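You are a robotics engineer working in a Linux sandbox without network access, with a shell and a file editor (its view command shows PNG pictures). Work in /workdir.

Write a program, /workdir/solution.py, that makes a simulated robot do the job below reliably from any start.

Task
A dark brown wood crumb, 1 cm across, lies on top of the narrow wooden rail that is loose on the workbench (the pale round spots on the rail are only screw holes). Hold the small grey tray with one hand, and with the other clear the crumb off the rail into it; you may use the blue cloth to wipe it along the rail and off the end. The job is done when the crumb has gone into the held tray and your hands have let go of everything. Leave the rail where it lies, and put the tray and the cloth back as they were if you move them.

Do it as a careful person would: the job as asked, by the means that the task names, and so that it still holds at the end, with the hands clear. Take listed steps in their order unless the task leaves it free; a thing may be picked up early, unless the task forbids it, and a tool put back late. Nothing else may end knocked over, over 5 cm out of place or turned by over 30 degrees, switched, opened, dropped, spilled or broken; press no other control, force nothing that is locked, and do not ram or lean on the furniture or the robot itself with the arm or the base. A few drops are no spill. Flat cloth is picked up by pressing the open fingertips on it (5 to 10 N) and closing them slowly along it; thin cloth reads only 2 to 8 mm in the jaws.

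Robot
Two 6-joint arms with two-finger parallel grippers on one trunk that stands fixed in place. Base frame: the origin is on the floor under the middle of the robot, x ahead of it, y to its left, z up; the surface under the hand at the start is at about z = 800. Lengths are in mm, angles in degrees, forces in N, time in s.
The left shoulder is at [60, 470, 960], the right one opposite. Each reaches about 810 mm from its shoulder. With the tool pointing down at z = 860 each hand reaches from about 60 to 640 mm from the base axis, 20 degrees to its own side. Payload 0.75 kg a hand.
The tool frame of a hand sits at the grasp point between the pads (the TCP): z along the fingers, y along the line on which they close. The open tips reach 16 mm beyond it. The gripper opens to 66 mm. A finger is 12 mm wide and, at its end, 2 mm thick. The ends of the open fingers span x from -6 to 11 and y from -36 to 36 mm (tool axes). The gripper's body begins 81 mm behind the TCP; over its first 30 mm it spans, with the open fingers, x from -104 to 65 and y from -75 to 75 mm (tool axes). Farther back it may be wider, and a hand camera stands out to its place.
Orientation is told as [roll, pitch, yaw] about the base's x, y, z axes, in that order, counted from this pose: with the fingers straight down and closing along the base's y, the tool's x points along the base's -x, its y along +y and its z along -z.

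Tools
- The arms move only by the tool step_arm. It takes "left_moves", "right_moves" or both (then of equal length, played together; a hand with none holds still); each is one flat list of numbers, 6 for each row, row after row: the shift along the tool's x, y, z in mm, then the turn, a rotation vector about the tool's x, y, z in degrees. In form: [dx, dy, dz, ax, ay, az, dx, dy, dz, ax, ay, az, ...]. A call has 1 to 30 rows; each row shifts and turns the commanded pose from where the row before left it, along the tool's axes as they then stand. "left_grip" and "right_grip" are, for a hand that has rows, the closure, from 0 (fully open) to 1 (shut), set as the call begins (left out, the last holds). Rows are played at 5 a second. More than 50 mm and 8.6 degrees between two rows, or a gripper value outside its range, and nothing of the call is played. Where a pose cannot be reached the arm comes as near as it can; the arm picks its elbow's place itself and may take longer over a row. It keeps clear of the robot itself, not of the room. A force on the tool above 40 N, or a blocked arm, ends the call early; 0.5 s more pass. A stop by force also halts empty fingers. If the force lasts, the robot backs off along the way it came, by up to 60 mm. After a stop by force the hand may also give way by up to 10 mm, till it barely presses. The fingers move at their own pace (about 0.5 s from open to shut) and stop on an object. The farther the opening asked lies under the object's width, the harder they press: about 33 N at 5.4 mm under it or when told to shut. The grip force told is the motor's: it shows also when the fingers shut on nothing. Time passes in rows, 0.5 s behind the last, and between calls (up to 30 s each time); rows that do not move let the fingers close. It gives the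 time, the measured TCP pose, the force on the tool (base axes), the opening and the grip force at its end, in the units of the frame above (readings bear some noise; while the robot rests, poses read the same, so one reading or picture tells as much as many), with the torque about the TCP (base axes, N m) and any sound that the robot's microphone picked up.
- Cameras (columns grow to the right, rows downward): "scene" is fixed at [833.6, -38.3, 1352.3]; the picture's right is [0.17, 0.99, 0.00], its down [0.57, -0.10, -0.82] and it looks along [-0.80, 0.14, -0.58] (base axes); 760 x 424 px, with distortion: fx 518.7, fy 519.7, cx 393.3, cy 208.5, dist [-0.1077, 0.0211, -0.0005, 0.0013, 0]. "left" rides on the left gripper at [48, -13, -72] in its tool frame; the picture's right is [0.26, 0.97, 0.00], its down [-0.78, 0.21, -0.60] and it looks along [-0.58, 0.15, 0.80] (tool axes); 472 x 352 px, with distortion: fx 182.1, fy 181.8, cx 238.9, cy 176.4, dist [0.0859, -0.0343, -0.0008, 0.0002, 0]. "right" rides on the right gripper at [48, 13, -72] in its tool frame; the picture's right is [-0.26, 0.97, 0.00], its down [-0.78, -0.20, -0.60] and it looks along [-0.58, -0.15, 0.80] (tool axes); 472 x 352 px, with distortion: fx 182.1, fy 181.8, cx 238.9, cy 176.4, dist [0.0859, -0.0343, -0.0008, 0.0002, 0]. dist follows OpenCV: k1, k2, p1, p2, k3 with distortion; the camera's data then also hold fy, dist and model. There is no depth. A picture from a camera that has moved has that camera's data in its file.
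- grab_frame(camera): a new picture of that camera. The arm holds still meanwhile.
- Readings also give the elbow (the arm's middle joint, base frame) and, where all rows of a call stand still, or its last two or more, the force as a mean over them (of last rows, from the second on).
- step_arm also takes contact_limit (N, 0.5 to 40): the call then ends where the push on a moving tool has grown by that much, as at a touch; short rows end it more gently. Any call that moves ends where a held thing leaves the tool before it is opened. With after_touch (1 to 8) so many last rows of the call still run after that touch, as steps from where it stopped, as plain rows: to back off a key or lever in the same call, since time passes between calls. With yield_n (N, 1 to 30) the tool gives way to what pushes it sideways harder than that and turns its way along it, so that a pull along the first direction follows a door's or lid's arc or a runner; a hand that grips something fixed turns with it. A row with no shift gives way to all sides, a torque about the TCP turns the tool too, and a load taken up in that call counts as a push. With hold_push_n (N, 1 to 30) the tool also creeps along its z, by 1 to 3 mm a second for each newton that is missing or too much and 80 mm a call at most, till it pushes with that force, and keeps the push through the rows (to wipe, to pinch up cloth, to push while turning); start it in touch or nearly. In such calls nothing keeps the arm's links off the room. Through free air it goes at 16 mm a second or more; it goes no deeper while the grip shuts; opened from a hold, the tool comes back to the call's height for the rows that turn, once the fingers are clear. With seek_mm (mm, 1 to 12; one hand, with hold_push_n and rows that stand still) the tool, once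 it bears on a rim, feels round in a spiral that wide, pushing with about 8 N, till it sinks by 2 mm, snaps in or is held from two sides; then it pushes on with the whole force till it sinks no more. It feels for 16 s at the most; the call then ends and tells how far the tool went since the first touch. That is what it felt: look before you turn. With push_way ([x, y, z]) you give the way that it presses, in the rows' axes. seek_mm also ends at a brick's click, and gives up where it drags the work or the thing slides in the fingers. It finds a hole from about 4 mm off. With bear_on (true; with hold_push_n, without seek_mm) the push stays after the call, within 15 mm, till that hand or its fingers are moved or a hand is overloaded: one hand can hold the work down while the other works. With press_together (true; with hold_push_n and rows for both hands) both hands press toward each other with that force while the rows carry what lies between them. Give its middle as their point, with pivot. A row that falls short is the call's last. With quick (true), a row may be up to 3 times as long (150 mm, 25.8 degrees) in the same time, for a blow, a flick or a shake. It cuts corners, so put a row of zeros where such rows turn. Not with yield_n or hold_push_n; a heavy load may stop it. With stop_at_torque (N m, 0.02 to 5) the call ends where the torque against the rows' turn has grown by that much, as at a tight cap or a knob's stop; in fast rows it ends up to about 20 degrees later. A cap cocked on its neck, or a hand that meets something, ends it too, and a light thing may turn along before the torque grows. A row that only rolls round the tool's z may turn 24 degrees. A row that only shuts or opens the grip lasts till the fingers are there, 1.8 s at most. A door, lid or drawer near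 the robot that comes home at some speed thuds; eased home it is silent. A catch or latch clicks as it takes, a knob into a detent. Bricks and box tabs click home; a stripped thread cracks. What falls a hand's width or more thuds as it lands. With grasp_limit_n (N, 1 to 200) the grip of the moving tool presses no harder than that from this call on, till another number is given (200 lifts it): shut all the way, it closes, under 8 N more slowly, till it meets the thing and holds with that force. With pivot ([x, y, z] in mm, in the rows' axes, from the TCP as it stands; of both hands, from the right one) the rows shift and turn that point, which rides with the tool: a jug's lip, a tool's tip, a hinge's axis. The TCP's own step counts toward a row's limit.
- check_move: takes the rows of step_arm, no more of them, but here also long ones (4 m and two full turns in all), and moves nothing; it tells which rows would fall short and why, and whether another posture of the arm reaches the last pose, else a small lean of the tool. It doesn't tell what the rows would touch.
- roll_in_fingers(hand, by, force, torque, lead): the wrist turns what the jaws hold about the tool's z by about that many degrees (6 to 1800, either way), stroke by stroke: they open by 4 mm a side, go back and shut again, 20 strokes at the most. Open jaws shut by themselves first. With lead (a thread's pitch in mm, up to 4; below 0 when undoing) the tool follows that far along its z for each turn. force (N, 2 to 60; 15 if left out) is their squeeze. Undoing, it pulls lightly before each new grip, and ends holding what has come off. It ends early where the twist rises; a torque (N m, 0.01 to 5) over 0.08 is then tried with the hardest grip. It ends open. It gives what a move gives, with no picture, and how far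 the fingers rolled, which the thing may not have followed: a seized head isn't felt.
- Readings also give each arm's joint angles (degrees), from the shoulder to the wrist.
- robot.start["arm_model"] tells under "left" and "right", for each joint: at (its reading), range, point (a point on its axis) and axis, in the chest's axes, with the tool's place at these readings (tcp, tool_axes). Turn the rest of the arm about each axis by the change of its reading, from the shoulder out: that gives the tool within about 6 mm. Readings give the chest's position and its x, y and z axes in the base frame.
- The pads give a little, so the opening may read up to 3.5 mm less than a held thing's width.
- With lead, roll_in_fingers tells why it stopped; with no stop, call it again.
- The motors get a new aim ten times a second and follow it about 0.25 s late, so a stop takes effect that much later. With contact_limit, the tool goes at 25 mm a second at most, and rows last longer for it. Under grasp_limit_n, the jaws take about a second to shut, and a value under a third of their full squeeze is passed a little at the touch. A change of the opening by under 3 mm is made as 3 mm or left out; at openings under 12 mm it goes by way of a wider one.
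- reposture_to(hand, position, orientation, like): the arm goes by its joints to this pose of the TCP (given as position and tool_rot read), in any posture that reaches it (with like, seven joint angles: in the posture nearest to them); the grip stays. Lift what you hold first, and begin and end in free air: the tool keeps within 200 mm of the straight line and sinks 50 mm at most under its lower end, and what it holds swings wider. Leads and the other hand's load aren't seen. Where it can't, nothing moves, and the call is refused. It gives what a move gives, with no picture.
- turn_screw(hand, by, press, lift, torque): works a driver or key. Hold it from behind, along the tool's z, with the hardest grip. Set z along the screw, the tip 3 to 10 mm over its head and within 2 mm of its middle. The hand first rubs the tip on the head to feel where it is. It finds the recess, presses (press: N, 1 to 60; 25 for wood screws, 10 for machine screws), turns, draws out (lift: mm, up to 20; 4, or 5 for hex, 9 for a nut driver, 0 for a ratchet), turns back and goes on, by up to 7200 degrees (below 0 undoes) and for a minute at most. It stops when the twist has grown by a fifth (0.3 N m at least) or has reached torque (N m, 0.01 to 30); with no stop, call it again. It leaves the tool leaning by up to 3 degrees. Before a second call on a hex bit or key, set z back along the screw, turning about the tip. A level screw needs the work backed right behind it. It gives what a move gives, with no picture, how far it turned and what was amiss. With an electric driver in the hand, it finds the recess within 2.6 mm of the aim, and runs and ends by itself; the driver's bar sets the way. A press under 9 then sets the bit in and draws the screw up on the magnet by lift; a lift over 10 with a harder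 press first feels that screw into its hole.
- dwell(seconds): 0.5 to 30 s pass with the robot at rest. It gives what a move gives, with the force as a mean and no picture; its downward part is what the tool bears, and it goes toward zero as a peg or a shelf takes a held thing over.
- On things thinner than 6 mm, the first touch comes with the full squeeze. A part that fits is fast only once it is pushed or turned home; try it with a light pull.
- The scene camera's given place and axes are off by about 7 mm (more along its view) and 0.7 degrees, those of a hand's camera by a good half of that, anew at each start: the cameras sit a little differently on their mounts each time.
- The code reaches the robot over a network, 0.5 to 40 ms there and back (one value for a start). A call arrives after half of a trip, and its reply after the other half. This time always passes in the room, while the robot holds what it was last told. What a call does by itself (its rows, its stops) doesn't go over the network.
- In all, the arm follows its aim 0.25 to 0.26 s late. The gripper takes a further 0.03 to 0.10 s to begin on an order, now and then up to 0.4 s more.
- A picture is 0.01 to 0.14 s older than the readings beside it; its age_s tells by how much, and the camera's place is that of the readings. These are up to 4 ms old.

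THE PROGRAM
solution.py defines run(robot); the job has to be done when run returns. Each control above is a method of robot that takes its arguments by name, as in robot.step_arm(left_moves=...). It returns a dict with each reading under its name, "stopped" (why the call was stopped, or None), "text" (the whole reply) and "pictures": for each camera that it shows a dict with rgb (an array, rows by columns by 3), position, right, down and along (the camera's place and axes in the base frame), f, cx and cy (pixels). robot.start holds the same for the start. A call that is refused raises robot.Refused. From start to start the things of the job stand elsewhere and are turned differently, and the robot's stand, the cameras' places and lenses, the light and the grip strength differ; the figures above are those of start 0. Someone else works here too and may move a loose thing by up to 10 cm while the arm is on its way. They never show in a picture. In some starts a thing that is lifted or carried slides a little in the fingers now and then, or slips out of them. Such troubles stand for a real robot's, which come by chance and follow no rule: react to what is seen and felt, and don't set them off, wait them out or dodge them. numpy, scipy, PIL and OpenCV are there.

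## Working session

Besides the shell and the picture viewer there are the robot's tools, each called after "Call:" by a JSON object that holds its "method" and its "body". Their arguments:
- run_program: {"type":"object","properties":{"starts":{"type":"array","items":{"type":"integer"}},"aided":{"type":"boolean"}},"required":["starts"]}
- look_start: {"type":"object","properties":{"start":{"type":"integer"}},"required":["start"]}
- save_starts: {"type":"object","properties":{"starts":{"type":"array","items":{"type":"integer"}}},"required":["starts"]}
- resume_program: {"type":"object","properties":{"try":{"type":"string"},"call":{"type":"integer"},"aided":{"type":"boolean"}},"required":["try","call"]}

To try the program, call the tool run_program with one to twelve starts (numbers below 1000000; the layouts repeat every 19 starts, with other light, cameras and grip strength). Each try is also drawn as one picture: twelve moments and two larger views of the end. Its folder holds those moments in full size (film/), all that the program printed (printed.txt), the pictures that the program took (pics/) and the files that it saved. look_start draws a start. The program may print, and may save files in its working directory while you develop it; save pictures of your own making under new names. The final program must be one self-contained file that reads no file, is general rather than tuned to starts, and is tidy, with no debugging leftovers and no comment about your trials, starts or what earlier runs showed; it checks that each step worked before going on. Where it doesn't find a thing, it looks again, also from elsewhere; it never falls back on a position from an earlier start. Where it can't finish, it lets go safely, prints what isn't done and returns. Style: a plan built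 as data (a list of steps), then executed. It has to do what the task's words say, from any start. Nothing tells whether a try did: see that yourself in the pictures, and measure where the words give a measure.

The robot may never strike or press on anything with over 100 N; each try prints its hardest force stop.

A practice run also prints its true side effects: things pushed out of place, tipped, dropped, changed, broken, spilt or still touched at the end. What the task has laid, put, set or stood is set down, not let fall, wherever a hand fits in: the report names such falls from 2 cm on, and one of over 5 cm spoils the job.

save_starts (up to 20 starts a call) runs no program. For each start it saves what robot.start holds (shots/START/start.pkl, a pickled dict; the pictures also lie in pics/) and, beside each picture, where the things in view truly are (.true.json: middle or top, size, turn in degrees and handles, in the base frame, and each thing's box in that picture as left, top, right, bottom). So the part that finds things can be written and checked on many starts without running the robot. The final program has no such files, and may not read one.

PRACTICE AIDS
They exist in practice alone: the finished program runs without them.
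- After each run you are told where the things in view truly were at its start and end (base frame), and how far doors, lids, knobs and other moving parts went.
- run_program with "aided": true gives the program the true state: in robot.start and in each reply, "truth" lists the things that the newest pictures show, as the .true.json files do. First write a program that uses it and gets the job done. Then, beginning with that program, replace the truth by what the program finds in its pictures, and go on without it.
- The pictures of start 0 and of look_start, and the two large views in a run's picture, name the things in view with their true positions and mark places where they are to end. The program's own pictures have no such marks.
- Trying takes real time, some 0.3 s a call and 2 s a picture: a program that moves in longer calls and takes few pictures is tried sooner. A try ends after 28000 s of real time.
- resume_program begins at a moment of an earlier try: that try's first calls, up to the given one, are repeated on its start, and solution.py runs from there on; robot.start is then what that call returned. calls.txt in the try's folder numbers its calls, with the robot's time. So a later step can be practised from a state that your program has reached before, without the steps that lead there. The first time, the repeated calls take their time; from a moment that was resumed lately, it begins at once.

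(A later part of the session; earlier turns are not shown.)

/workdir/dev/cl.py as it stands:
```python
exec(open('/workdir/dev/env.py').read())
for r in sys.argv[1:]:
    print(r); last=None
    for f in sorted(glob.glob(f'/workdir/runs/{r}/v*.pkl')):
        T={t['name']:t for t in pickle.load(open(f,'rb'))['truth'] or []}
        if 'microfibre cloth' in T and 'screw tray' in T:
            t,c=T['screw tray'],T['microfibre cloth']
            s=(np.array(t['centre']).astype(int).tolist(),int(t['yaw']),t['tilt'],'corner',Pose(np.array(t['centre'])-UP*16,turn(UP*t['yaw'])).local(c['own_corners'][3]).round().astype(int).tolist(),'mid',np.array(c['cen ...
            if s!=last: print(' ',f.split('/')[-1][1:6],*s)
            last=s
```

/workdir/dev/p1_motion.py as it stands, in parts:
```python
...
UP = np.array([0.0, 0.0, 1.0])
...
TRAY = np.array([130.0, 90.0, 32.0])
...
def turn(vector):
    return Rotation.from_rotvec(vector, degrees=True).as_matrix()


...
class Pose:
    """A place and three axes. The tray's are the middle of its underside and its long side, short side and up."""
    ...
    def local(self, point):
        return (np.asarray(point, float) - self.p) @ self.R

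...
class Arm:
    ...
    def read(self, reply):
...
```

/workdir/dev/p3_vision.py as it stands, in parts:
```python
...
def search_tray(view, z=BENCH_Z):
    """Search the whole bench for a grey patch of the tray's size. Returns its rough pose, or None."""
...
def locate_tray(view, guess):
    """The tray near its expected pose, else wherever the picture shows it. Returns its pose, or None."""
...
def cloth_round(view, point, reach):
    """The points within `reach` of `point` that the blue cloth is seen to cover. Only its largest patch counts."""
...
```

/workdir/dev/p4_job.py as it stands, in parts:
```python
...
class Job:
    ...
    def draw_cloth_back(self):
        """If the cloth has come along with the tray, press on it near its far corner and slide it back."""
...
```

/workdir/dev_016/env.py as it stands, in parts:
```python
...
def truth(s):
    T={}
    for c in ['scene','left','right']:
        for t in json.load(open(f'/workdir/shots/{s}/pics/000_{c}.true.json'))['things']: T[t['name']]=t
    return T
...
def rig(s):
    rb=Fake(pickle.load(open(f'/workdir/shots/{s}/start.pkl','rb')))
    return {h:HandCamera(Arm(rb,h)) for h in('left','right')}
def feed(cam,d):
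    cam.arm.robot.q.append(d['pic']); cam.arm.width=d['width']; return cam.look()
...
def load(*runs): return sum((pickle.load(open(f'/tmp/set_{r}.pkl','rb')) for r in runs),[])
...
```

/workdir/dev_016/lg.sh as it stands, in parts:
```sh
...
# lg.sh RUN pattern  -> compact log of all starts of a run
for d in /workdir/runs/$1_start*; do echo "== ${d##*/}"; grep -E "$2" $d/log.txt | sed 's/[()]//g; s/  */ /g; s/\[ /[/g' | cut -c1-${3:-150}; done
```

```bash
cd /workdir/dev; cat p3_vision.py
```

```text
# ---------------------------------------------------------------- finding things

def tray_ring():
    """Points round the tray's rim, counter-clockwise from above, and the outward direction at each."""
    points, outward = [], []
    half = TRAY[:2] / 2 - TRAY_CORNER
    for k, corner in enumerate(((1, 1), (-1, 1), (-1, -1), (1, -1))):
        centre = np.r_[half * corner, 0.0]
        for angle in 90 * k + np.arange(7.5, 90, 15):
            points.append(centre + TRAY_CORNER * way(angle))
            outward.append(way(angle))
        for run in np.arange(1.0, 2 * half[k % 2], 2.5):
            points.append(centre + TRAY_CORNER * way(90 * k + 90) + run * way(90 * k + 180))
            outward.append(way(90 * k + 90))
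    return np.array(points), np.array(outward)


def fit_tray(view, guess, doubt, frame=None):
    """Fit the tray's outline to the picture. Returns the pose and the share of the outline in view that matched.

    `doubt` tells how far the guess may be off: three shifts and three turns, in the axes of `frame` or of
    the base. Height and tilt are fitted on the bench too, since a hand's readings are off by some degrees."""
    frame, doubt = frame or Pose(guess.p, np.eye(3)), np.array(doubt, float)
    blue, red = view.rgb[..., 2], view.rgb[..., 0]
    signal = cv2.GaussianBlur(blue - np.exp(view.bench_tone[0]) * red, (0, 0), 0.8) / np.exp(view.bench_tone[2])
    signal = np.clip(np.maximum(signal, (blue - 215.0) / 80.0), 0.0, 0.3) * (view.blue < 1.0)
    ring, outward = tray_ring()
    rim, foot = ring + UP * (TRAY[2] - 0.5), ring - outward * TRAY_FLARE + UP * 1.5
    wall_seen = ((guess.local(view.origin) - rim) * (outward * TRAY[2] - UP * TRAY_FLARE)).sum(1) > 0
    outline = np.where(wall_seen[:, None], foot, rim)
    ahead = outline + 0.1 * np.cross(UP, outward)

    def moved(x):
        return frame @ Pose(x[:3], turn(x[3:])) @ frame.inverse() @ guess

    def seen_at(trials, points):
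        return view.project(frame.at(frame.local(guess.at(points)) @ np.swapaxes(turn(trials[:, 3:]), 1, 2) + trials[:, None, :3]))

    # Coarse: a cloud of trial poses is drawn together round those that have tray inside and none outside.
    x, spread, random = np.zeros(6), np.diag(1.3 * doubt) ** 2, np.random.default_rng(0)
    for reach in (10.0, 7.0, 5.0, 3.5):
        trials = random.multivariate_normal(x, spread, 1200)
        pixels = seen_at(trials, outline[::4])
        step = reach * outward_normals(pixels, seen_at(trials, ahead[::4]))
        soft = cv2.GaussianBlur(signal, (0, 0), reach / 2) / 0.3
        shown = view.shows(pixels - step) & view.shows(pixels + step)
        score = ((sample(soft, pixels - step) - sample(soft, pixels + step) - 0.3) * shown).sum(1) / (shown.sum(1) + 4)
        best = trials[np.argsort(0.002 * ((trials / doubt) ** 2).sum(1) - score)[:40]]
        x, spread = best.mean(0), 1.3 * np.cov(best.T)

    # Fine: least squares on the edges that lie near the outline.
    stiffness = np.diag(2.0 / doubt ** 2)
    for reach in (7.0, 4.5, 3.0):
        pixels = view.project(moved(x).at(outline))
        normals = outward_normals(pixels, view.project(moved(x).at(ahead)))
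        found, strength = view.edges(signal, pixels, normals, reach)
        shown = view.shows(pixels + 2 * normals) & view.shows(pixels - 2 * normals)
        use = shown & view.shows(found) & (strength > 0.04)
        if use.sum() < 18:
            return guess, 0.0

        def misses(x):
            """Where a wall's outside shows but lies in the shade, the edge that is found is the rim's."""
            off = ((view.project(moved(x).at([outline[use], rim[use]])) - found[use]) * normals[use]).sum(-1)
            return np.where(np.abs(off[0]) < np.abs(off[1]) + 1.0, off[0], off[1])

        for scale in (reach, reach / 2, reach / 3):
            miss = misses(x)
            J = np.column_stack([np.clip((misses(x + step) - miss) / 0.01, -20, 20) for step in 0.01 * np.eye(6)])
            weighted = J.T / (1 + (miss / scale) ** 2) ** 2 / (0.6 * reach) ** 2
            x = x - np.linalg.solve(weighted @ J + stiffness, weighted @ miss + stiffness @ x)
    return moved(x), (np.abs(misses(x)) < 1.5).sum() / max(shown.sum(), 30)


def search_tray(view, z=BENCH_Z):
    """Search the whole bench for a grey patch of the tray's size. Returns its rough pose, or None."""
    cell = 4.0
    grid = plane_grid(np.array([0.0, 0.0, z + TRAY[2] * 0.6]), 0, np.arange(120, 760, cell), np.arange(-400, 560, cell))
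    pixels = view.project(grid)
    shown = view.shows(pixels)
    grey, bench = sample(view.grey, pixels) * shown, sample(view.bench, pixels) * shown
    span = np.arange(-26, 27) * cell
    best = np.full(grey.shape, -1.0), np.zeros(grey.shape)
    for heading in range(0, 180, 6):
        spots = plane_grid(np.zeros(3), -heading, span, span)
        beyond = np.maximum(np.abs(spots[..., 0]) - TRAY[0] / 2, np.abs(spots[..., 1]) - TRAY[1] / 2)
        inner, ring = beyond < 0, (beyond > 6) & (beyond < 24)
        score = (cv2.filter2D(grey - bench, -1, inner / inner.sum(), borderType=cv2.BORDER_CONSTANT)
                 + cv2.filter2D(0.5 * bench - 1.5 * grey, -1, ring / ring.sum(), borderType=cv2.BORDER_CONSTANT))
        best = np.maximum(best[0], score), np.where(score > best[0], heading, best[1])
    peak = np.unravel_index(best[0].argmax(), grey.shape)
    log('search_tray', round(best[0][peak], 2), grid[peak], best[1][peak])
    return Pose(np.r_[grid[peak][:2], z], turn(UP * best[1][peak])) if best[0][peak] > 0.6 else None


def locate_tray(view, guess):
    """The tray near its expected pose, else wherever the picture shows it. Returns its pose, or None."""
    fits = [fit_tray(view, guess, (14, 14, 10, 2, 2, 7))]
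    rough = search_tray(view, guess.p[2]) if fits[0][1] < 0.8 else None
    if rough:
        twist = wrap(2 * (rough.heading - guess.heading)) / 2
        fits.append(fit_tray(view, Pose(rough.p, turn(UP * twist) @ guess.R), (14, 14, 12, 2.5, 2.5, 12)))
    pose, share = max(fits, key=lambda fit: fit[1])
    log('locate_tray', [round(f[1], 2) for f in fits], pose.p, round(pose.heading, 1), 'tilt', np.degrees(pose.R[:2, 2]))
    return pose if share > 0.55 and abs(pose.p[2] - guess.p[2]) < 45 else None


def locate_held_tray(view, guess):
    """The tray in the fingers, where it can only slide and turn along the pads. Returns its pose, or None."""
    pose, share = fit_tray(view, guess, (3.5, 1.5, 11, 1.5, 4, 1.5), Pose(view.hand.p, turn(UP * view.hand.heading)))
    log('held fit', round(share, 2))
    return pose if share > 0.5 else None


def cloth_round(view, point, reach):
    """The points within `reach` of `point` that the blue cloth is seen to cover. Only its largest patch counts."""
    grid = plane_grid(point + UP * 5.0, 0, *[np.arange(-reach, reach, 2.0)] * 2)
    pixels = view.project(grid)
    patches = ndimage.label(ndimage.binary_opening((sample(view.blue, pixels) > 1.05) & view.shows(pixels), np.ones((3, 3))))[0]
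    sizes = np.bincount(patches.ravel(), minlength=2)[1:]
    return grid[(patches == sizes.argmax() + 1) & (sizes.max() > 50)]


def far_corner(view, point):
    """The cloth's corner that lies farthest from `point`, or None if the picture does not show all round it."""
    cloth = cloth_round(view, point, 620.0)
    if len(cloth) < 1000:
        return None
    corner = cloth[np.linalg.norm(cloth - point, axis=1).argmax()]
    log('far corner', corner, len(cloth))
    return corner if view.shows(view.project([corner + 22.0 * way(angle) for angle in range(0, 360, 30)])).all() else None


class Rail:
    """The rail's top: a point on its middle line (the left end, if `end_seen`) and the heading to that end."""

    def __init__(self, end, heading, end_seen):
        self.end, self.heading, self.end_seen = end, heading, end_seen

    def at(self, back, across=0.0, up=0.0):
        return self.end - way(self.heading) * back + way(self.heading + 90) * across + UP * up

    def local(self, point):
        return -(point - self.end) @ way(self.heading), (point - self.end) @ way(self.heading + 90)


def find_rail(view, z=BENCH_Z + RAIL[2]):
    """The longest narrow brown strip that has bench on both sides. Returns a Rail, or None."""
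    cell = 1.5
    grid = plane_grid(np.array([0.0, 0.0, z]), 0, np.arange(220, 700, cell), np.arange(-700, 320, cell))
    pixels = view.project(grid)
    brown = ((sample(view.brown, pixels) > 0.5) & view.shows(pixels)).astype(np.uint8)
    brown = cv2.morphologyEx(brown, cv2.MORPH_OPEN, np.ones((4, 4), np.uint8))
    brown = cv2.morphologyEx(brown, cv2.MORPH_CLOSE, np.ones((13, 5), np.uint8))
    _, labels, stats, _ = cv2.connectedComponentsWithStats(brown)
    best, rail = 0.0, None
    for label in np.flatnonzero(stats[1:, cv2.CC_STAT_AREA] * cell ** 2 > 700) + 1:
        spots = grid[labels == label]
        axis = np.linalg.eigh(np.cov(spots[:, :2].T))[1][:, 1]
        heading = np.degrees(np.arctan2(axis[1], axis[0])) % 180
        strip = measure_strip(view, spots.mean(0), heading, np.ptp(spots @ way(heading)) / 2 + 40)
        if strip and strip[0] > best:
            best, rail = strip
    return rail


def measure_strip(view, centre, heading, half_length):
    """Straighten a brown strip and find its left end. Returns (length, Rail), or None.

    It goes by the edge that is farther from the camera, since the rail's side shows along the other."""
    along, across = np.arange(-half_length, half_length, 1.0), np.arange(-55, 55.1, 0.5)
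    blur = (view.origin[2] - centre[2]) / view.K[0, 0]
    for _ in range(3):
        pixels = view.project(plane_grid(centre, heading, along, across))
        shown = view.shows(pixels)
        brown, bench = sample(view.brown, pixels) * shown, sample(view.bench, pixels) * shown
        flank = np.r_[np.ones(8), np.zeros(9)][:, None] / 8
        rises, falls = (cv2.filter2D(bench, -1, k) * cv2.filter2D(brown, -1, k[::-1].copy()) for k in (flank, flank[::-1].copy()))
        low, high = across[rises[:130].argmax(0)], across[90 + falls[90:].argmax(0)]
        good = (rises[:130].max(0) > 0.5) & (falls[90:].max(0) > 0.5) & (high - low > 20) & (high - low < 80)
        if good.sum() < 20:
            return None
        inset = blur + RAIL_TOP_WIDTH / 2
        middle = low + inset if (view.origin - centre) @ way(heading + 90) > 0 else high - inset
        slope, offset = least_squares(lambda x: x[0] * along[good] + x[1] - middle[good], [0.0, np.median(middle[good])], loss="cauchy").x
        centre, heading = centre + way(heading + 90) * offset, heading + np.degrees(np.arctan(slope))
    core = np.abs(across) < 9
    seen = shown[core].mean(0) > 0.5
    wood = ndimage.binary_opening(seen & (brown[core].sum(0) > 0.5 * shown[core].sum(0)), np.ones(7))
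    if not wood.any():
        return None
    last = np.flatnonzero(wood)[-1]
    lit = sample(view.light, pixels)[core].mean(0) > -0.7
    end_seen = last + 9 < len(along) and seen[last + 2:last + 9].all() and (lit & seen)[last + 3:last + 30].any()
    return good.sum(), Rail(centre + way(heading) * (along[last] + 0.5 - blur), heading, bool(end_seen))


def rail_beside(view, rail, point):
    """The rail, shifted sideways so that its far edge is where a close picture shows it next to `point`."""
    back, across = rail.local(point)[0], np.arange(-25, -2, 0.5)
    pixels = view.project(plane_grid(rail.at(back), rail.heading, np.arange(-8, np.clip(back - 3, 0, 16)), across))
    wood, beyond = ((sample(mask, pixels) > 0.5) & view.shows(pixels) for mask in (view.brown, view.bench | view.grey))
    fit = [wood[i:i + 6].mean(0) @ beyond[i - 6:i].mean(0) for i in range(6, len(across) - 6)]
    log('edge', round(max(fit)), across[6 + np.argmax(fit)] + 0.6 + RAIL_TOP_WIDTH / 2)
    if max(fit) < 5:
        return rail
    return Rail(rail.at(0, across[6 + np.argmax(fit)] + 0.6 + RAIL_TOP_WIDTH / 2), rail.heading, rail.end_seen)


def dark_spots(view, grid, cell, ground, allowed):
    """Crumb-sized spots on a level grid that are darker than the `ground` round them.

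    Returns (contrast, point) pairs, the best first."""
    pixels = view.project(grid)
    shown = view.shows(pixels) & ground
    light = sample(np.log(view.rgb.mean(2) + 6.0), pixels)
    weight = cv2.GaussianBlur(shown.astype(np.float32), (0, 0), 1.4 / cell)
    smooth = cv2.GaussianBlur(light * shown, (0, 0), 1.4 / cell) / np.maximum(weight, 1e-3)
    rows, columns = np.indices(light.shape)
    around = []
    for angle in range(0, 360, 30):
        spot = np.stack([columns, rows], -1) + way(angle)[:2] * 8.0 / cell
        around.append(np.where(sample(weight, spot) > 0.5, sample(smooth, spot), np.inf))
    count = np.isfinite(around).sum(0)
    lengthwise, streak = np.minimum(around[0], around[6]), np.maximum(around[:6], around[6:]).min(0)
    level = np.take_along_axis(np.sort(around, 0), (count // 4)[None], 0)[0]
    level = np.minimum(level, np.minimum(lengthwise, streak) + 0.03)
    contrast = np.where(allowed & (weight > 0.7) & (count >= 6) & np.isfinite(lengthwise), level - smooth, 0.0)
    peaks = np.argwhere((contrast == ndimage.maximum_filter(contrast, int(14 / cell))) & (contrast > 0.03))
    spots = []
    for r, c in sorted(peaks, key=lambda rc: -contrast[tuple(rc)])[:4]:
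        near = np.hypot(rows - r, columns - c) * cell < 5.5
        mass = np.clip(smooth[r, c] + 0.6 * contrast[r, c] - smooth, 0, None) * near * shown
        spots.append((float(contrast[r, c]), (grid * mass[..., None]).sum((0, 1)) / mass.sum()))
    return spots


def crumbs_on_rail(view, rail):
    cell = 0.7
    along, across = np.arange(-RAIL[0], 60, cell), np.arange(-30, 30, cell)
    along = along[view.inside(view.project(plane_grid(rail.end, rail.heading, along, np.zeros(1)))[0])]
    if len(along) < 40:
        return []
    grid = plane_grid(rail.at(0, 0, CRUMB_HEIGHT / 2), rail.heading, along, across)

    def within(margin):
        return (np.abs(across) < RAIL[1] / 2 - margin)[:, None] & (along < (-margin if rail.end_seen else 60))[None]

    return dark_spots(view, grid, cell, within(0.5), within(3.0) & (sample(view.blue, view.project(grid)) < 0.25))


def covered(view, mask, grid, kernel):
    """Where a grid shows the pixels of `mask`, with the holes that are smaller than `kernel` filled in."""
    return cv2.morphologyEx((sample(mask, view.project(grid)) > 0.5).astype(np.uint8), cv2.MORPH_CLOSE, kernel) > 0


def crumbs_on_bench(view, point, heading, radius):
    """Dark spots on the bench round `point`, also those that lie against a side or the end of the rail."""
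    grid = plane_grid(point, heading, *[np.arange(-radius - 14, radius + 14, 1.0)] * 2)
    ground = covered(view, view.bench, grid, np.ones((1, 19), np.uint8)) | covered(view, view.bench, grid, np.ones((19, 1), np.uint8))
    return dark_spots(view, grid, 1.0, ground, ground & (np.linalg.norm(grid - point, axis=-1) < radius))


def crumbs_near(view, point, heading, radius):
    """Dark spots on the rail round `point`, in a close picture."""
    cell = 0.6
    grid = plane_grid(point, heading, *[np.arange(-radius - 14, radius + 14, cell)] * 2)
    return dark_spots(view, grid, cell, sample(view.grey, view.project(grid)) < 0.5, np.linalg.norm(grid - point, axis=-1) < radius)


def crumb_in_tray(view, tray, blurred=False):
    """Whether a dark brown spot shows on the tray's floor. From afar it is `blurred` with the grey round it."""
    local = plane_grid(UP * (TRAY_WALL + CRUMB_HEIGHT / 2), 0, np.arange(-75, 75.0), np.arange(-55, 55.0))
    grid = tray.at(local)
    floor = covered(view, view.blue > 0.2, grid, cv2.getStructuringElement(cv2.MORPH_ELLIPSE, (19, 19)))
    floor &= (np.abs(local[..., :2]) < TRAY[:2] / 2).all(-1)
    spots = dark_spots(view, grid, 1.0, floor, floor)
    log('inside', [(round(c, 2), tray.local(p)[:2], round(float(sample(view.blue, view.project(p[None]))[0]), 2)) for c, p in spots[:3]])
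    least, bluest = (0.5, 0.42) if blurred else (0.65, 0.33)
    return any(contrast > least and sample(view.blue, view.project(point[None]))[0] < bluest for contrast, point in spots)
```

```bash
cd /workdir; ls runs | tail -12; ls runs/019_start15 | head -30; ls runs/019_start15/film; python3 dev/cl.py 019_start15 019_start17; python3 -c "
import json
for s in (15,17):
    for t in json.load(open(f'/workdir/shots/{s}/pics/000_scene.true.json'))['things']:
        print(s,t)
"
```

```text
016_start16
016_start17
016_start18
016_start3
016_start4
017_start15
017_start17
017_start3
018_start15
018_start17
019_start15
019_start17
calls.txt
film
film.png
log.txt
pics
printed.txt
solution.py
v001_right.pkl
v002_right.pkl
v003_left.pkl
v004_left.pkl
v005_left.pkl
v006_left.pkl
v007_left.pkl
v008_left.pkl
v009_left.pkl
v010_left.pkl
v011_left.pkl
v012_left.pkl
v013_right.pkl
v014_right.pkl
v015_right.pkl
v016_right.pkl
v017_right.pkl
v018_left.pkl
v019_right.pkl
v020_right.pkl
v021_right.pkl
v022_left.pkl
v023_right.pkl
00_0s.png
01_26s.png
02_48s.png
03_65s.png
04_86s.png
05_110s.png
06_142s.png
07_176s.png
08_219s.png
09_258s.png
10_322s.png
11_384s.png
019_start15
  001_r [328, 136, 816] -102 0 corner [-31, -17, 7] mid [449, 350] 1.0
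  011_l [332, 135, 834] -102 1 corner [-31, -17, 7] mid [450, 348] 1.0
  012_l [398, 88, 829] -93 1 corner [-31, -18, 7] mid [465, 320] 1.0
  013_r [398, 88, 829] -93 1 corner [-31, -17, 7] mid [466, 320] 1.0
  015_r [422, 58, 832] -91 6 corner [-32, -17, 17] mid [472, 294] 1.0
  016_r [424, 52, 816] -91 0 corner [-32, -17, 14] mid [473, 291] 1.0
  017_r [424, 42, 816] -91 0 corner [-32, -17, 13] mid [474, 282] 1.0
  018_l [424, 37, 816] -91 0 corner [-31, -17, 13] mid [474, 276] 1.0
  019_r [424, 36, 816] -91 0 corner [-31, -17, 13] mid [474, 275] 1.0
  029_l [329, 141, 832] -100 2 corner [-31, -13, 9] mid [457, 290] 0.8
  030_l [328, 139, 822] -99 5 corner [-35, -13, 41] mid [454, 290] 0.77
  032_l [341, 161, 822] -98 5 corner [-36, -15, 42] mid [471, 310] 0.77
  033_l [341, 161, 822] -99 5 corner [-36, -16, 42] mid [471, 310] 0.77
  035_l [341, 161, 822] -99 5 corner [-36, -16, 42] mid [471, 311] 0.77
019_start17
  001_r [323, 132, 816] 24 0 corner [10, 39, 7] mid [449, 350] 1.0
  011_l [323, 131, 837] 24 2 corner [11, 40, 9] mid [449, 349] 1.0
  012_l [418, 79, 834] 95 3 corner [20, 39, 24] mid [426, 289] 0.94
  013_r [418, 79, 834] 95 3 corner [20, 39, 25] mid [426, 288] 0.94
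  015_r [422, 50, 830] 89 6 corner [21, 39, 27] mid [424, 273] 0.95
  016_r [424, 47, 823] 89 5 corner [22, 39, 26] mid [425, 272] 0.96
  017_r [424, 40, 823] 89 6 corner [22, 40, 27] mid [424, 267] 0.96
  018_l [424, 37, 823] 89 6 corner [22, 39, 27] mid [423, 264] 0.96
  019_r [424, 37, 823] 89 5 corner [22, 39, 27] mid [423, 264] 0.96
  021_r [425, 37, 823] 89 5 corner [22, 40, 27] mid [423, 264] 0.96
  023_r [425, 37, 823] 89 5 corner [22, 39, 27] mid [423, 264] 0.96
  027_r [425, 37, 823] 89 5 corner [22, 39, 26] mid [423, 264] 0.96
  029_l [325, 132, 833] 28 2 corner [14, 40, 13] mid [420, 273] 0.83
  030_l [318, 130, 823] 30 6 corner [48, 101, 4] mid [420, 278] 0.8
  032_l [345, 181, 823] 24 5 corner [59, 100, 4] mid [478, 316] 0.78
  033_l [345, 181, 823] 24 5 corner [59, 101, 4] mid [478, 320] 0.79
  035_l [345, 181, 823] 24 5 corner [59, 101, 4] mid [478, 321] 0.79
  042_l [345, 180, 832] 23 6 corner [58, 104, -5] mid [478, 322] 0.79
  043_l [326, 138, 830] 26 3 corner [99, 130, -3] mid [478, 322] 0.79
  045_l [325, 134, 819] 25 3 corner [99, 135, 8] mid [478, 322] 0.79
  050_l [326, 134, 838] 25 3 corner [99, 135, -11] mid [478, 322] 0.79
  051_l [324, 133, 834] 27 2 corner [105, 132, -7] mid [478, 322] 0.79
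  052_l [324, 132, 818] 27 3 corner [107, 132, 9] mid [478, 322] 0.79
15 {'name': 'screw tray', 'centre': [328.0, 136.0, 816.0], 'size': [130.0, 90.0, 32.0], 'yaw': -102.0, 'tilt': 0, 'foot_top_z': [800.0, 832.0], 'box': [284, 275, 383, 343]}
15 {'name': 'bung chip', 'centre': [420.0, -80.0, 840.0], 'size': [9.0, 6.0, 5.0], 'yaw': 90.0, 'tilt': 0, 'foot_top_z': [838.0, 843.0]}
15 {'name': 'microfibre cloth', 'centre': [449.0, 350.0, 803.0], 'corners': [[272.0, 488.0, 804.0], [318.0, 170.0, 807.0], [637.0, 206.0, 804.0], [593.0, 527.0, 803.0]], 'top_z': 808.0, 'own_corners': [[637.0, 206.0, 804.0], [593.0, 527.0, 803.0], [272.0, 488.0, 804.0], [318.0, 170.0, 807.0]], 'lies_open': 1.0, 'box': [77, 239, 318, 432]}
15 {'name': 'aft toe rail', 'centre': [420.0, -350.0, 819.0], 'size': [641.0, 32.0, 38.0], 'yaw': 90.0, 'tilt': 0, 'foot_top_z': [800.0, 838.0], 'box': [385, 156, 617, 259]}
15 {'name': 'flat pry bar', 'centre': [625.0, -181.0, 812.0], 'size': [298.0, 40.0, 24.0], 'yaw': 90.0, 'tilt': 0, 'foot_top_z': [800.0, 824.0], 'box': [331, 174, 452, 214]}
15 {'name': 'spare pack release button', 'centre': [473.0, -440.0, 825.0], 'moves': 'slides', 'axis': [1.0, 0.0, 0.0], 'now': -0.0, 'shut_open': [0.0, 4.0], 'box': [524, 173, 535, 182]}
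15 {'name': 'toe rail screw', 'centre': [688.0, 12.0, 807.0], 'size': [10.0, 10.0, 48.0], 'yaw': 90.0, 'tilt': 0, 'foot_top_z': [783.0, 830.0], 'box': [299, 191, 304, 206]}
15 {'name': 'toe rail screw', 'centre': [688.0, 243.0, 807.0], 'size': [10.0, 10.0, 48.0], 'yaw': 90.0, 'tilt': 0, 'foot_top_z': [783.0, 830.0], 'box': [190, 222, 197, 237]}
15 {'name': 'battery pack', 'centre': [530.0, -440.0, 822.0], 'size': [114.0, 76.0, 44.0], 'yaw': 180.0, 'tilt': 180, 'foot_top_z': [800.0, 844.0], 'box': [482, 155, 539, 190]}
17 {'name': 'screw tray', 'centre': [323.0, 132.0, 816.0], 'size': [130.0, 90.0, 32.0], 'yaw': 24.0, 'tilt': 0, 'foot_top_z': [800.0, 832.0], 'box': [369, 227, 455, 306]}
17 {'name': 'bung chip', 'centre': [420.0, -80.0, 840.0], 'size': [9.0, 6.0, 5.0], 'yaw': 90.0, 'tilt': 0, 'foot_top_z': [838.0, 843.0], 'box': [541, 323, 547, 331]}
17 {'name': 'aft toe rail', 'centre': [420.0, -350.0, 819.0], 'size': [641.0, 32.0, 38.0], 'yaw': 90.0, 'tilt': 0, 'foot_top_z': [800.0, 838.0], 'box': [511, 301, 566, 366]}
17 {'name': 'flat pry bar', 'centre': [625.0, -181.0, 812.0], 'size': [298.0, 40.0, 24.0], 'yaw': 90.0, 'tilt': 0, 'foot_top_z': [800.0, 824.0], 'box': [630, 267, 776, 423]}
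17 {'name': 'microfibre cloth', 'centre': [449.0, 350.0, 803.0], 'corners': [[272.0, 489.0, 804.0], [316.0, 172.0, 807.0], [636.0, 206.0, 804.0], [593.0, 527.0, 803.0]], 'top_z': 814.0, 'own_corners': [[636.0, 206.0, 804.0], [593.0, 527.0, 803.0], [272.0, 489.0, 804.0], [316.0, 172.0, 807.0]], 'lies_open': 1.0, 'box': [305, 114, 516, 256]}
17 {'name': 'toe rail screw', 'centre': [688.0, 12.0, 807.0], 'size': [10.0, 10.0, 48.0], 'yaw': 90.0, 'tilt': 0, 'foot_top_z': [783.0, 830.0]}
17 {'name': 'battery pack', 'centre': [530.0, -440.0, 822.0], 'size': [114.0, 76.0, 44.0], 'yaw': 180.0, 'tilt': 180, 'foot_top_z': [800.0, 844.0]}
```

View /workdir/runs/019_start15/film.png

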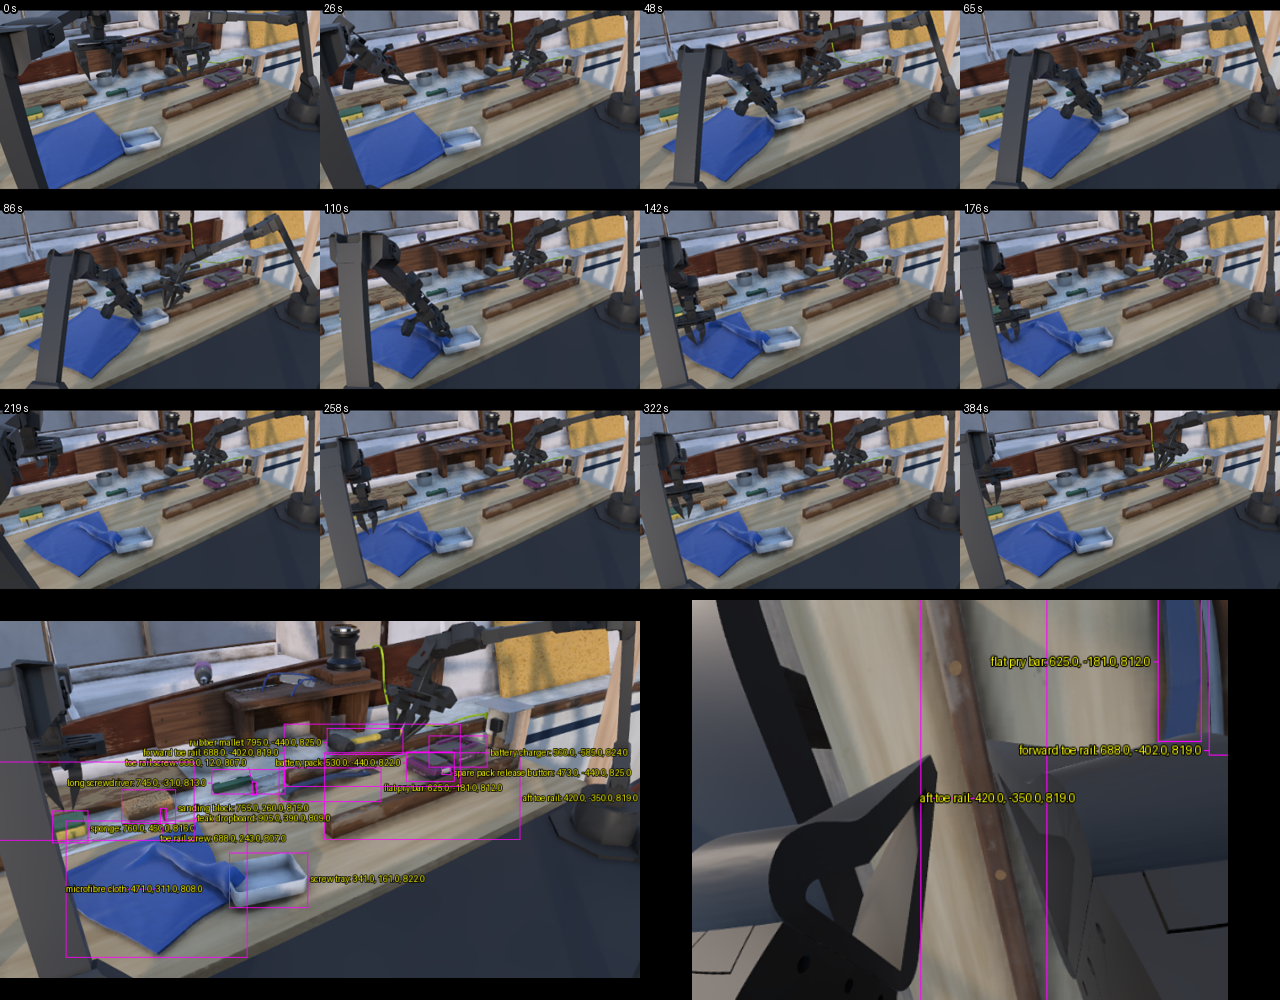

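```bash
cd /workdir
cp -r dev dev_019
python3 - <<'E'
exec(open('/workdir/dev/env.py').read())
for s in range(19):
    T=truth(s); t=T['screw tray']; c=T.get('microfibre cloth')
    P=Pose(np.array(t['centre'])-UP*16,turn(UP*t['yaw']))
    C=np.array(c['corners']); pts=np.vstack([C[i]+(C[(i+1)%4]-C[i])*u for i in range(4) for u in np.linspace(0,1,200)])
    d=(np.abs(P.local(pts)[:,:2])-TRAY[:2]/2).max(1).min()
    print(s,t['centre'][:2],t['yaw'],'cloth gap %.0f'%d,c['top_z'],c['centre'][:2], T['aft toe rail']['centre'][:2] if 'aft toe rail' in T else None)
E
for s in 5 11; do echo == $s; grep -E "STEP|SETB|grip|LOOK.*right|PINCH" runs/011_start$s/log.txt | sed 's/[()]//g; s/  */ /g' | cut -c1-130 | sed -n 1,60p | grep -A14 -m1 "STEP p"; done
```

```text
0 [367.0, 100.0] -166.0 cloth gap 64 805.0 [449.0, 401.0] [420.0, -300.0]
1 [410.0, 134.0] 152.0 cloth gap 16 805.0 [449.0, 401.0] [420.0, -300.0]
2 [526.0, 69.0] -142.0 cloth gap 38 805.0 [449.0, 351.0] [420.0, -350.0]
3 [345.0, 69.0] 6.0 cloth gap 103 805.0 [499.0, 401.0] [470.0, -300.0]
4 [286.0, 102.0] 39.0 cloth gap 32 805.0 [449.0, 401.0] [420.0, -300.0]
5 [312.0, 17.0] 24.0 cloth gap 111 805.0 [449.0, 401.0] [420.0, -300.0]
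6 [567.0, 106.0] -83.0 cloth gap 70 805.0 [499.0, 401.0] [470.0, -300.0]
7 [381.0, 132.0] -49.0 cloth gap 12 805.0 [449.0, 401.0] [420.0, -300.0]
8 [430.0, 104.0] -93.0 cloth gap 49 805.0 [449.0, 401.0] [420.0, -300.0]
9 [364.0, 63.0] -53.0 cloth gap 20 805.0 [499.0, 351.0] [470.0, -350.0]
10 [504.0, 97.0] 3.0 cloth gap 85 805.0 [499.0, 401.0] [470.0, -300.0]
11 [309.0, 93.0] -43.0 cloth gap 52 805.0 [449.0, 401.0] [420.0, -300.0]
12 [305.0, 153.0] -162.0 cloth gap 7 805.0 [449.0, 401.0] [420.0, -300.0]
13 [565.0, 155.0] -156.0 cloth gap 20 805.0 [499.0, 401.0] [470.0, -300.0]
14 [511.0, 113.0] 44.0 cloth gap 38 805.0 [449.0, 401.0] [420.0, -300.0]
15 [328.0, 136.0] -102.0 cloth gap -32 808.0 [449.0, 350.0] [420.0, -350.0]
16 [368.0, 105.0] -19.0 cloth gap 46 805.0 [449.0, 401.0] [420.0, -300.0]
17 [323.0, 132.0] 24.0 cloth gap -18 814.0 [449.0, 350.0] [420.0, -350.0]
18 [365.0, 78.0] -129.0 cloth gap 10 805.0 [499.0, 351.0] [470.0, -350.0]
== 5
STEP pinch the crumb
grip right 19.0 -> 19.1
LOOK 16 right tray [397, 104, 827] 95 2 chip [420, -30, 840] 90 0
LOOK 17 right tray [397, 103, 827] 95 2 chip [420, -30, 840] 90 0
LOOK 18 right tray [397, 102, 827] 95 2 chip [420, -30, 840] 90 0
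grip right 0.0 -> 4.6
LOOK 19 right tray [397, 102, 827] 95 2 chip [420, -30, 841] 77 8
SETBACK the right hand was stopped on its way
STEP find the crumb
grip right 66.0 -> 65.7
LOOK 21 right tray [397, 102, 827] 95 2
STEP pinch the crumb
grip right 19.0 -> 19.5
LOOK 22 right tray [397, 102, 827] 95 2 chip [307, -135, 802] 118 180
SETBACK the crumb has moved
== 11
STEP pinch the crumb
grip right 19.0 -> 18.5
LOOK 24 right tray [397, 98, 827] -23 1 chip [420, -30, 840] 90 0
LOOK 25 right tray [397, 98, 827] -23 1 chip [420, -30, 840] 90 0
LOOK 26 right tray [397, 97, 827] -23 1 chip [420, -30, 840] 90 0
grip right 0.0 -> 4.6
LOOK 27 right tray [397, 97, 827] -23 1 chip [428, -31, 840] 82 1
STEP set the crumb down in the tray
LOOK 29 right tray [397, 97, 826] -23 1 chip [429, -5, 858] 74 12
SETBACK the right hand was stopped on its way
STEP find the crumb
grip right 66.0 -> 65.7
LOOK 31 right tray [396, 97, 826] -23 1 chip [425, -1, 840] -37 96
STEP pinch the crumb
grip right 19.0 -> 18.8
```

```bash
cd /workdir; cat dev/t_pinch2.py | head -70; ls runs | head -60 | tr '\n' ' '; sed -n 1,12p runs/011_start5/calls.txt | cut -c1-200
```

```text
def crumb_truth(robot):
    for cam in ('right',):
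        r = robot.grab_frame(camera=cam)
        for t in r.get('truth') or []:
            if t['name'] == 'bung chip':
                return np.array(t['centre']), t['yaw'], t['tilt']

def run(robot):
    rng = np.random.default_rng(int(abs(robot.start['right_position'][0]) * 10))
    L, A = Arm(robot, 'left'), Arm(robot, 'right')
    cam = HandCamera(A)
    L.move([320, 300, 1060], leaning(-120, 10))
    if HEAD < 45:
        A.move([330, -220, 1030], leaning(-80, 0))
    R = leaning(HEAD, 18)
    PAD = np.array([1.5, 0, 0])
    A.move([380, -130, 1000] if HEAD < 45 else [420, -90, 980], R)
    v = cam.look(); rail = find_rail(v); cs = crumbs_on_rail(v, rail)
    log('far', [(round(c, 2), np.array(rail.local(p))) for c, p in cs]); c = cs[0][1]
    for trial in range(7):
        R = leaning(rail.heading - 90 + HEAD, 18)
        A.grip(19)
        for up, back in ((60, 28), (16, 0)):
            A.move(c - R @ PAD + UP * (up - 2.5) - way(HEAD) * back, R, pace=20, within=2)
            v = cam.look(); r = find_rail(v) or rail; cs = crumbs_on_rail(v, r)
            log('near', [(round(k, 2), np.array(r.local(p))) for k, p in cs], 'moved', cs[0][1] - c); c = cs[0][1]
            if cs[0][0] < 0.15: 
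                log('RES lost'); return
            if up == 60: far = r
        z = 838 + 9
        A.move(v.slide_to(c, z + 2.5) - UP * 2.5 - R @ PAD, R, pace=4, within=1.2)
        while z > 822:
            z -= 2.5
            A.move(v.slide_to(c, z + 2.5) - UP * 2.5 - R @ PAD, R, pace=4, learn=False)
            if A.p[2] - z > 3.0: break
        A.sense = np.zeros(6); A.follow([A.q], learn=False); pt = A.p.copy()
        log('touch at', A.p)
        v = cam.look(); zb = A.p[2] - 38; r = find_rail(v, zb) or rail; cs = crumbs_on_rail(v, r)
        seen = (cs[0][1] - v.tip) @ v.tool_R
        t0 = crumb_truth(robot)
        steps = []
        A.grip(0, 5); A.play([A.aim] * 3); steps = (A.width, A.squeeze, A.p - pt)
        t1 = crumb_truth(robot)
        log('RES', trial, 'seen', seen, 'steps', steps, t0, t1)
        p0 = A.p.copy()
        A.move(p0 + UP * 12, R, pace=4)
        w1 = A.width, A.squeeze
        across = r.local(A.p + R @ PAD)[1]
        goal = p0 + way(far.heading) * (-70 if trial % 2 == 0 else 70) - way(rail.heading + 90) * across
        A.move(goal + UP * 12, R, pace=8)
        w2 = A.width, A.squeeze
        robot.dwell(seconds=3); A.play([A.aim])
        w3 = A.width, A.squeeze
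        t2 = crumb_truth(robot)
        A.move(goal + UP * 5, R, pace=4, within=1.5)
        A.move(goal + UP * 1, R, pace=2, learn=False)
        A.grip(20); t3 = crumb_truth(robot)
        log('RES   held', w1, w2, w3, t2, 'released', t3)
        c = A.p + R @ PAD; c[2] = 840.5
        A.move(goal + UP * 30, R, pace=6)
002_start0 003_start0 003_start3 003_start9 004_start3 004_start4 004_start6 004_start9 005_start3 005_start4 006_start3 006_start4 006_start6 007_start3 007_start4 007_start6 008_start3 008_start7 009_start3 010_start0 010_start10 011_start10 011_start11 011_start13 011_start2 011_start5 011_start8 012_start11 012_start3 012_start5 012_start8 013_start10 013_start5 013_start6 013_start8 014_start1 014_start10 014_start11 014_start13 014_start8 014_start9 015_start0 015_start10 015_start12 015_start13 015_start14 015_start2 015_start3 015_start4 015_start7 015_start9 016_start15 016_start16 016_start17 016_start18 016_start3 016_start4 017_start15 017_start17 017_start3 1 4.9 s step_arm
2 4.9 s grab_frame
3 9.8 s step_arm
4 9.8 s grab_frame
5 14.5 s step_arm
6 14.5 s grab_frame
7 15.8 s dwell
8 17.5 s step_arm
9 17.5 s grab_frame
10 19.0 s step_arm
11 20.5 s step_arm
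12 20.5 s grab_frame
```

```bash
cd /workdir; for d in runs/007_* runs/008_* runs/009_*; do echo == $d; grep -E "RES|STOP" $d/log.txt | sed 's/[()]//g; s/  */ /g; s/\[ /[/g' | cut -c1-190 | head -12; done; grep -h STOP runs/011_start{5,11}/log.txt | cut -c1-250
```

```text
== runs/007_start3
RES 0 seen [0.2 -1.5 -2.6] steps 0.0, 0.0, array[0.2, 0.1, 0.2] array[470., -30., 840.], 90.0, 0 array[470., -30., 840.], 90.0, 0
RES held 0.0, 0.1 0.0, 0.1 0.0, 0.0 array[470., -30., 840.], 90.0, 0 released array[470., -30., 840.], 90.0, 0
RES lost
== runs/007_start4
RES 0 seen [-0.6 -3. -3.3] steps 4.6, 7.2, array[1. , 0.6, 0.6] array[420., -30., 840.], 90.0, 0 array[421., -30., 841.], 88.0, 5
RES held 4.6, 7.8 4.6, 7.5 4.6, 7.6 array[415., -98., 853.], 88.0, 4 released array[414., -99., 840.], 87.0, 0
RES 1 seen [-0.6 -1.6 -3.2] steps 4.6, 7.4, array[1.6, 0.8, 0.7] array[414., -99., 840.], 87.0, 0 array[417., -98., 842.], 90.0, 6
RES held 4.6, 8.0 4.6, 7.1 4.6, 7.2 array[431., -32., 856.], 89.0, 6 released None
RES lost
== runs/007_start6
RES lost
== runs/008_start3
== runs/008_start7
== runs/009_start3
STOP right stopped in row 4 (right hand): the held thing left the tool; the commanded pose is now the measured one
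STOP right stopped in row 7 (right hand): the held thing left the tool; the commanded pose is now the measured one
```

```bash
cd /workdir; ls /tmp/set_* ; cat dev/mkset.py; python3 - <<'E'
exec(open('/workdir/dev/env.py').read())
# measured cloth gap in the close look of find_tray
for d in sorted(glob.glob('/workdir/runs/01[3-9]_start*')):
    s=int(d.split('start')[1]); cams=rig(s); fs=sorted(glob.glob(d+'/v*_left.pkl'))[:5]
    tray=None; out=[]
    for f in fs[:2]:
        e=pickle.load(open(f,'rb')); v=feed(cams['left'],e)
        tray=search_tray(v) if tray is None else locate_tray(v,tray)
    if tray is None: print(d[-11:],None); continue
    c=tray.local(cloth_round(v,tray.p,130.))
    g=np.sort((np.abs(c[:,:2])-TRAY[:2]/2).max(1)) if len(c) else np.array([99]*20)
    print(d[-11:],g[[0,5,15]])
E
```

```text
/tmp/set_013.pkl
/tmp/set_014.pkl
/tmp/set_015.pkl
/tmp/set_016.pkl
# cache of calibrated views with truth: /tmp/set_RUN.pkl
exec(open('/workdir/dev/env.py').read())
from multiprocessing import Pool
def one(d0):
    s=int(d0.split('start')[1]); out=[]
    if not os.path.exists(f'/workdir/shots/{s}/start.pkl'): return out
    cams=rig(s)
    for f in sorted(glob.glob(d0+'/v*.pkl'))[:42]:
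        d=pickle.load(open(f,'rb')); v=feed(cams[d['side']],d)
        out.append(dict(f=f[14:-4],side=d['side'],pic=d['pic'],origin=v.origin,free=np.packbits(v.free),hand=(v.hand.p,v.hand.R),width=v.width,T={t['name']:t for t in d['truth'] or []}))
    return out
for run in sys.argv[1:]:
    with Pool(8) as p: pickle.dump(sum(p.map(one,sorted(glob.glob(f'/workdir/runs/{run}_start*'))),[]),open(f'/tmp/set_{run}.pkl','wb'))
013_start10 [99 99 99]
/013_start5 [99 99 99]
/013_start6 [99 99 99]
/013_start8 [49.  50.9 52.8]
/014_start1 [21.5 24.1 26. ]
014_start10 [99 99 99]
014_start11 [99 99 99]
014_start13 [25.2 27.1 29. ]
/014_start8 [49.1 51.  52.9]
/014_start9 [22.1 24.6 27.3]
/015_start0 [81.6 82.2 84. ]
015_start10 [99 99 99]
015_start12 [11.9 12.7 13.8]
015_start13 [23.3 26.4 28.5]
015_start14 [ 96.3  99.2 104.8]
/015_start2 [54.6 57.6 61.4]
/015_start3 [99 99 99]
/015_start4 [32.7 35.2 38.3]
/015_start7 [15.6 18.3 19.7]
/015_start9 [21.9 24.4 27.2]
016_start15 [-0.3 -0.1  0.4]
016_start16 [49.2 51.7 54.3]
016_start17 [-3.4 -0.9  0.4]
016_start18 [11.1 13.6 16.1]
/016_start3 [99 99 99]
/016_start4 [32.5 35.  37.8]
017_start15 [-0.3  0.1  0.6]
017_start17 [-3.5 -1.   0.5]
/017_start3 [99 99 99]
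018_start15 [-0.1  0.1  0.6]
018_start17 [-3.5 -0.4  0.5]
019_start15 [-0.3 -0.   0.5]
019_start17 [-3.5 -1.   0.5]
```

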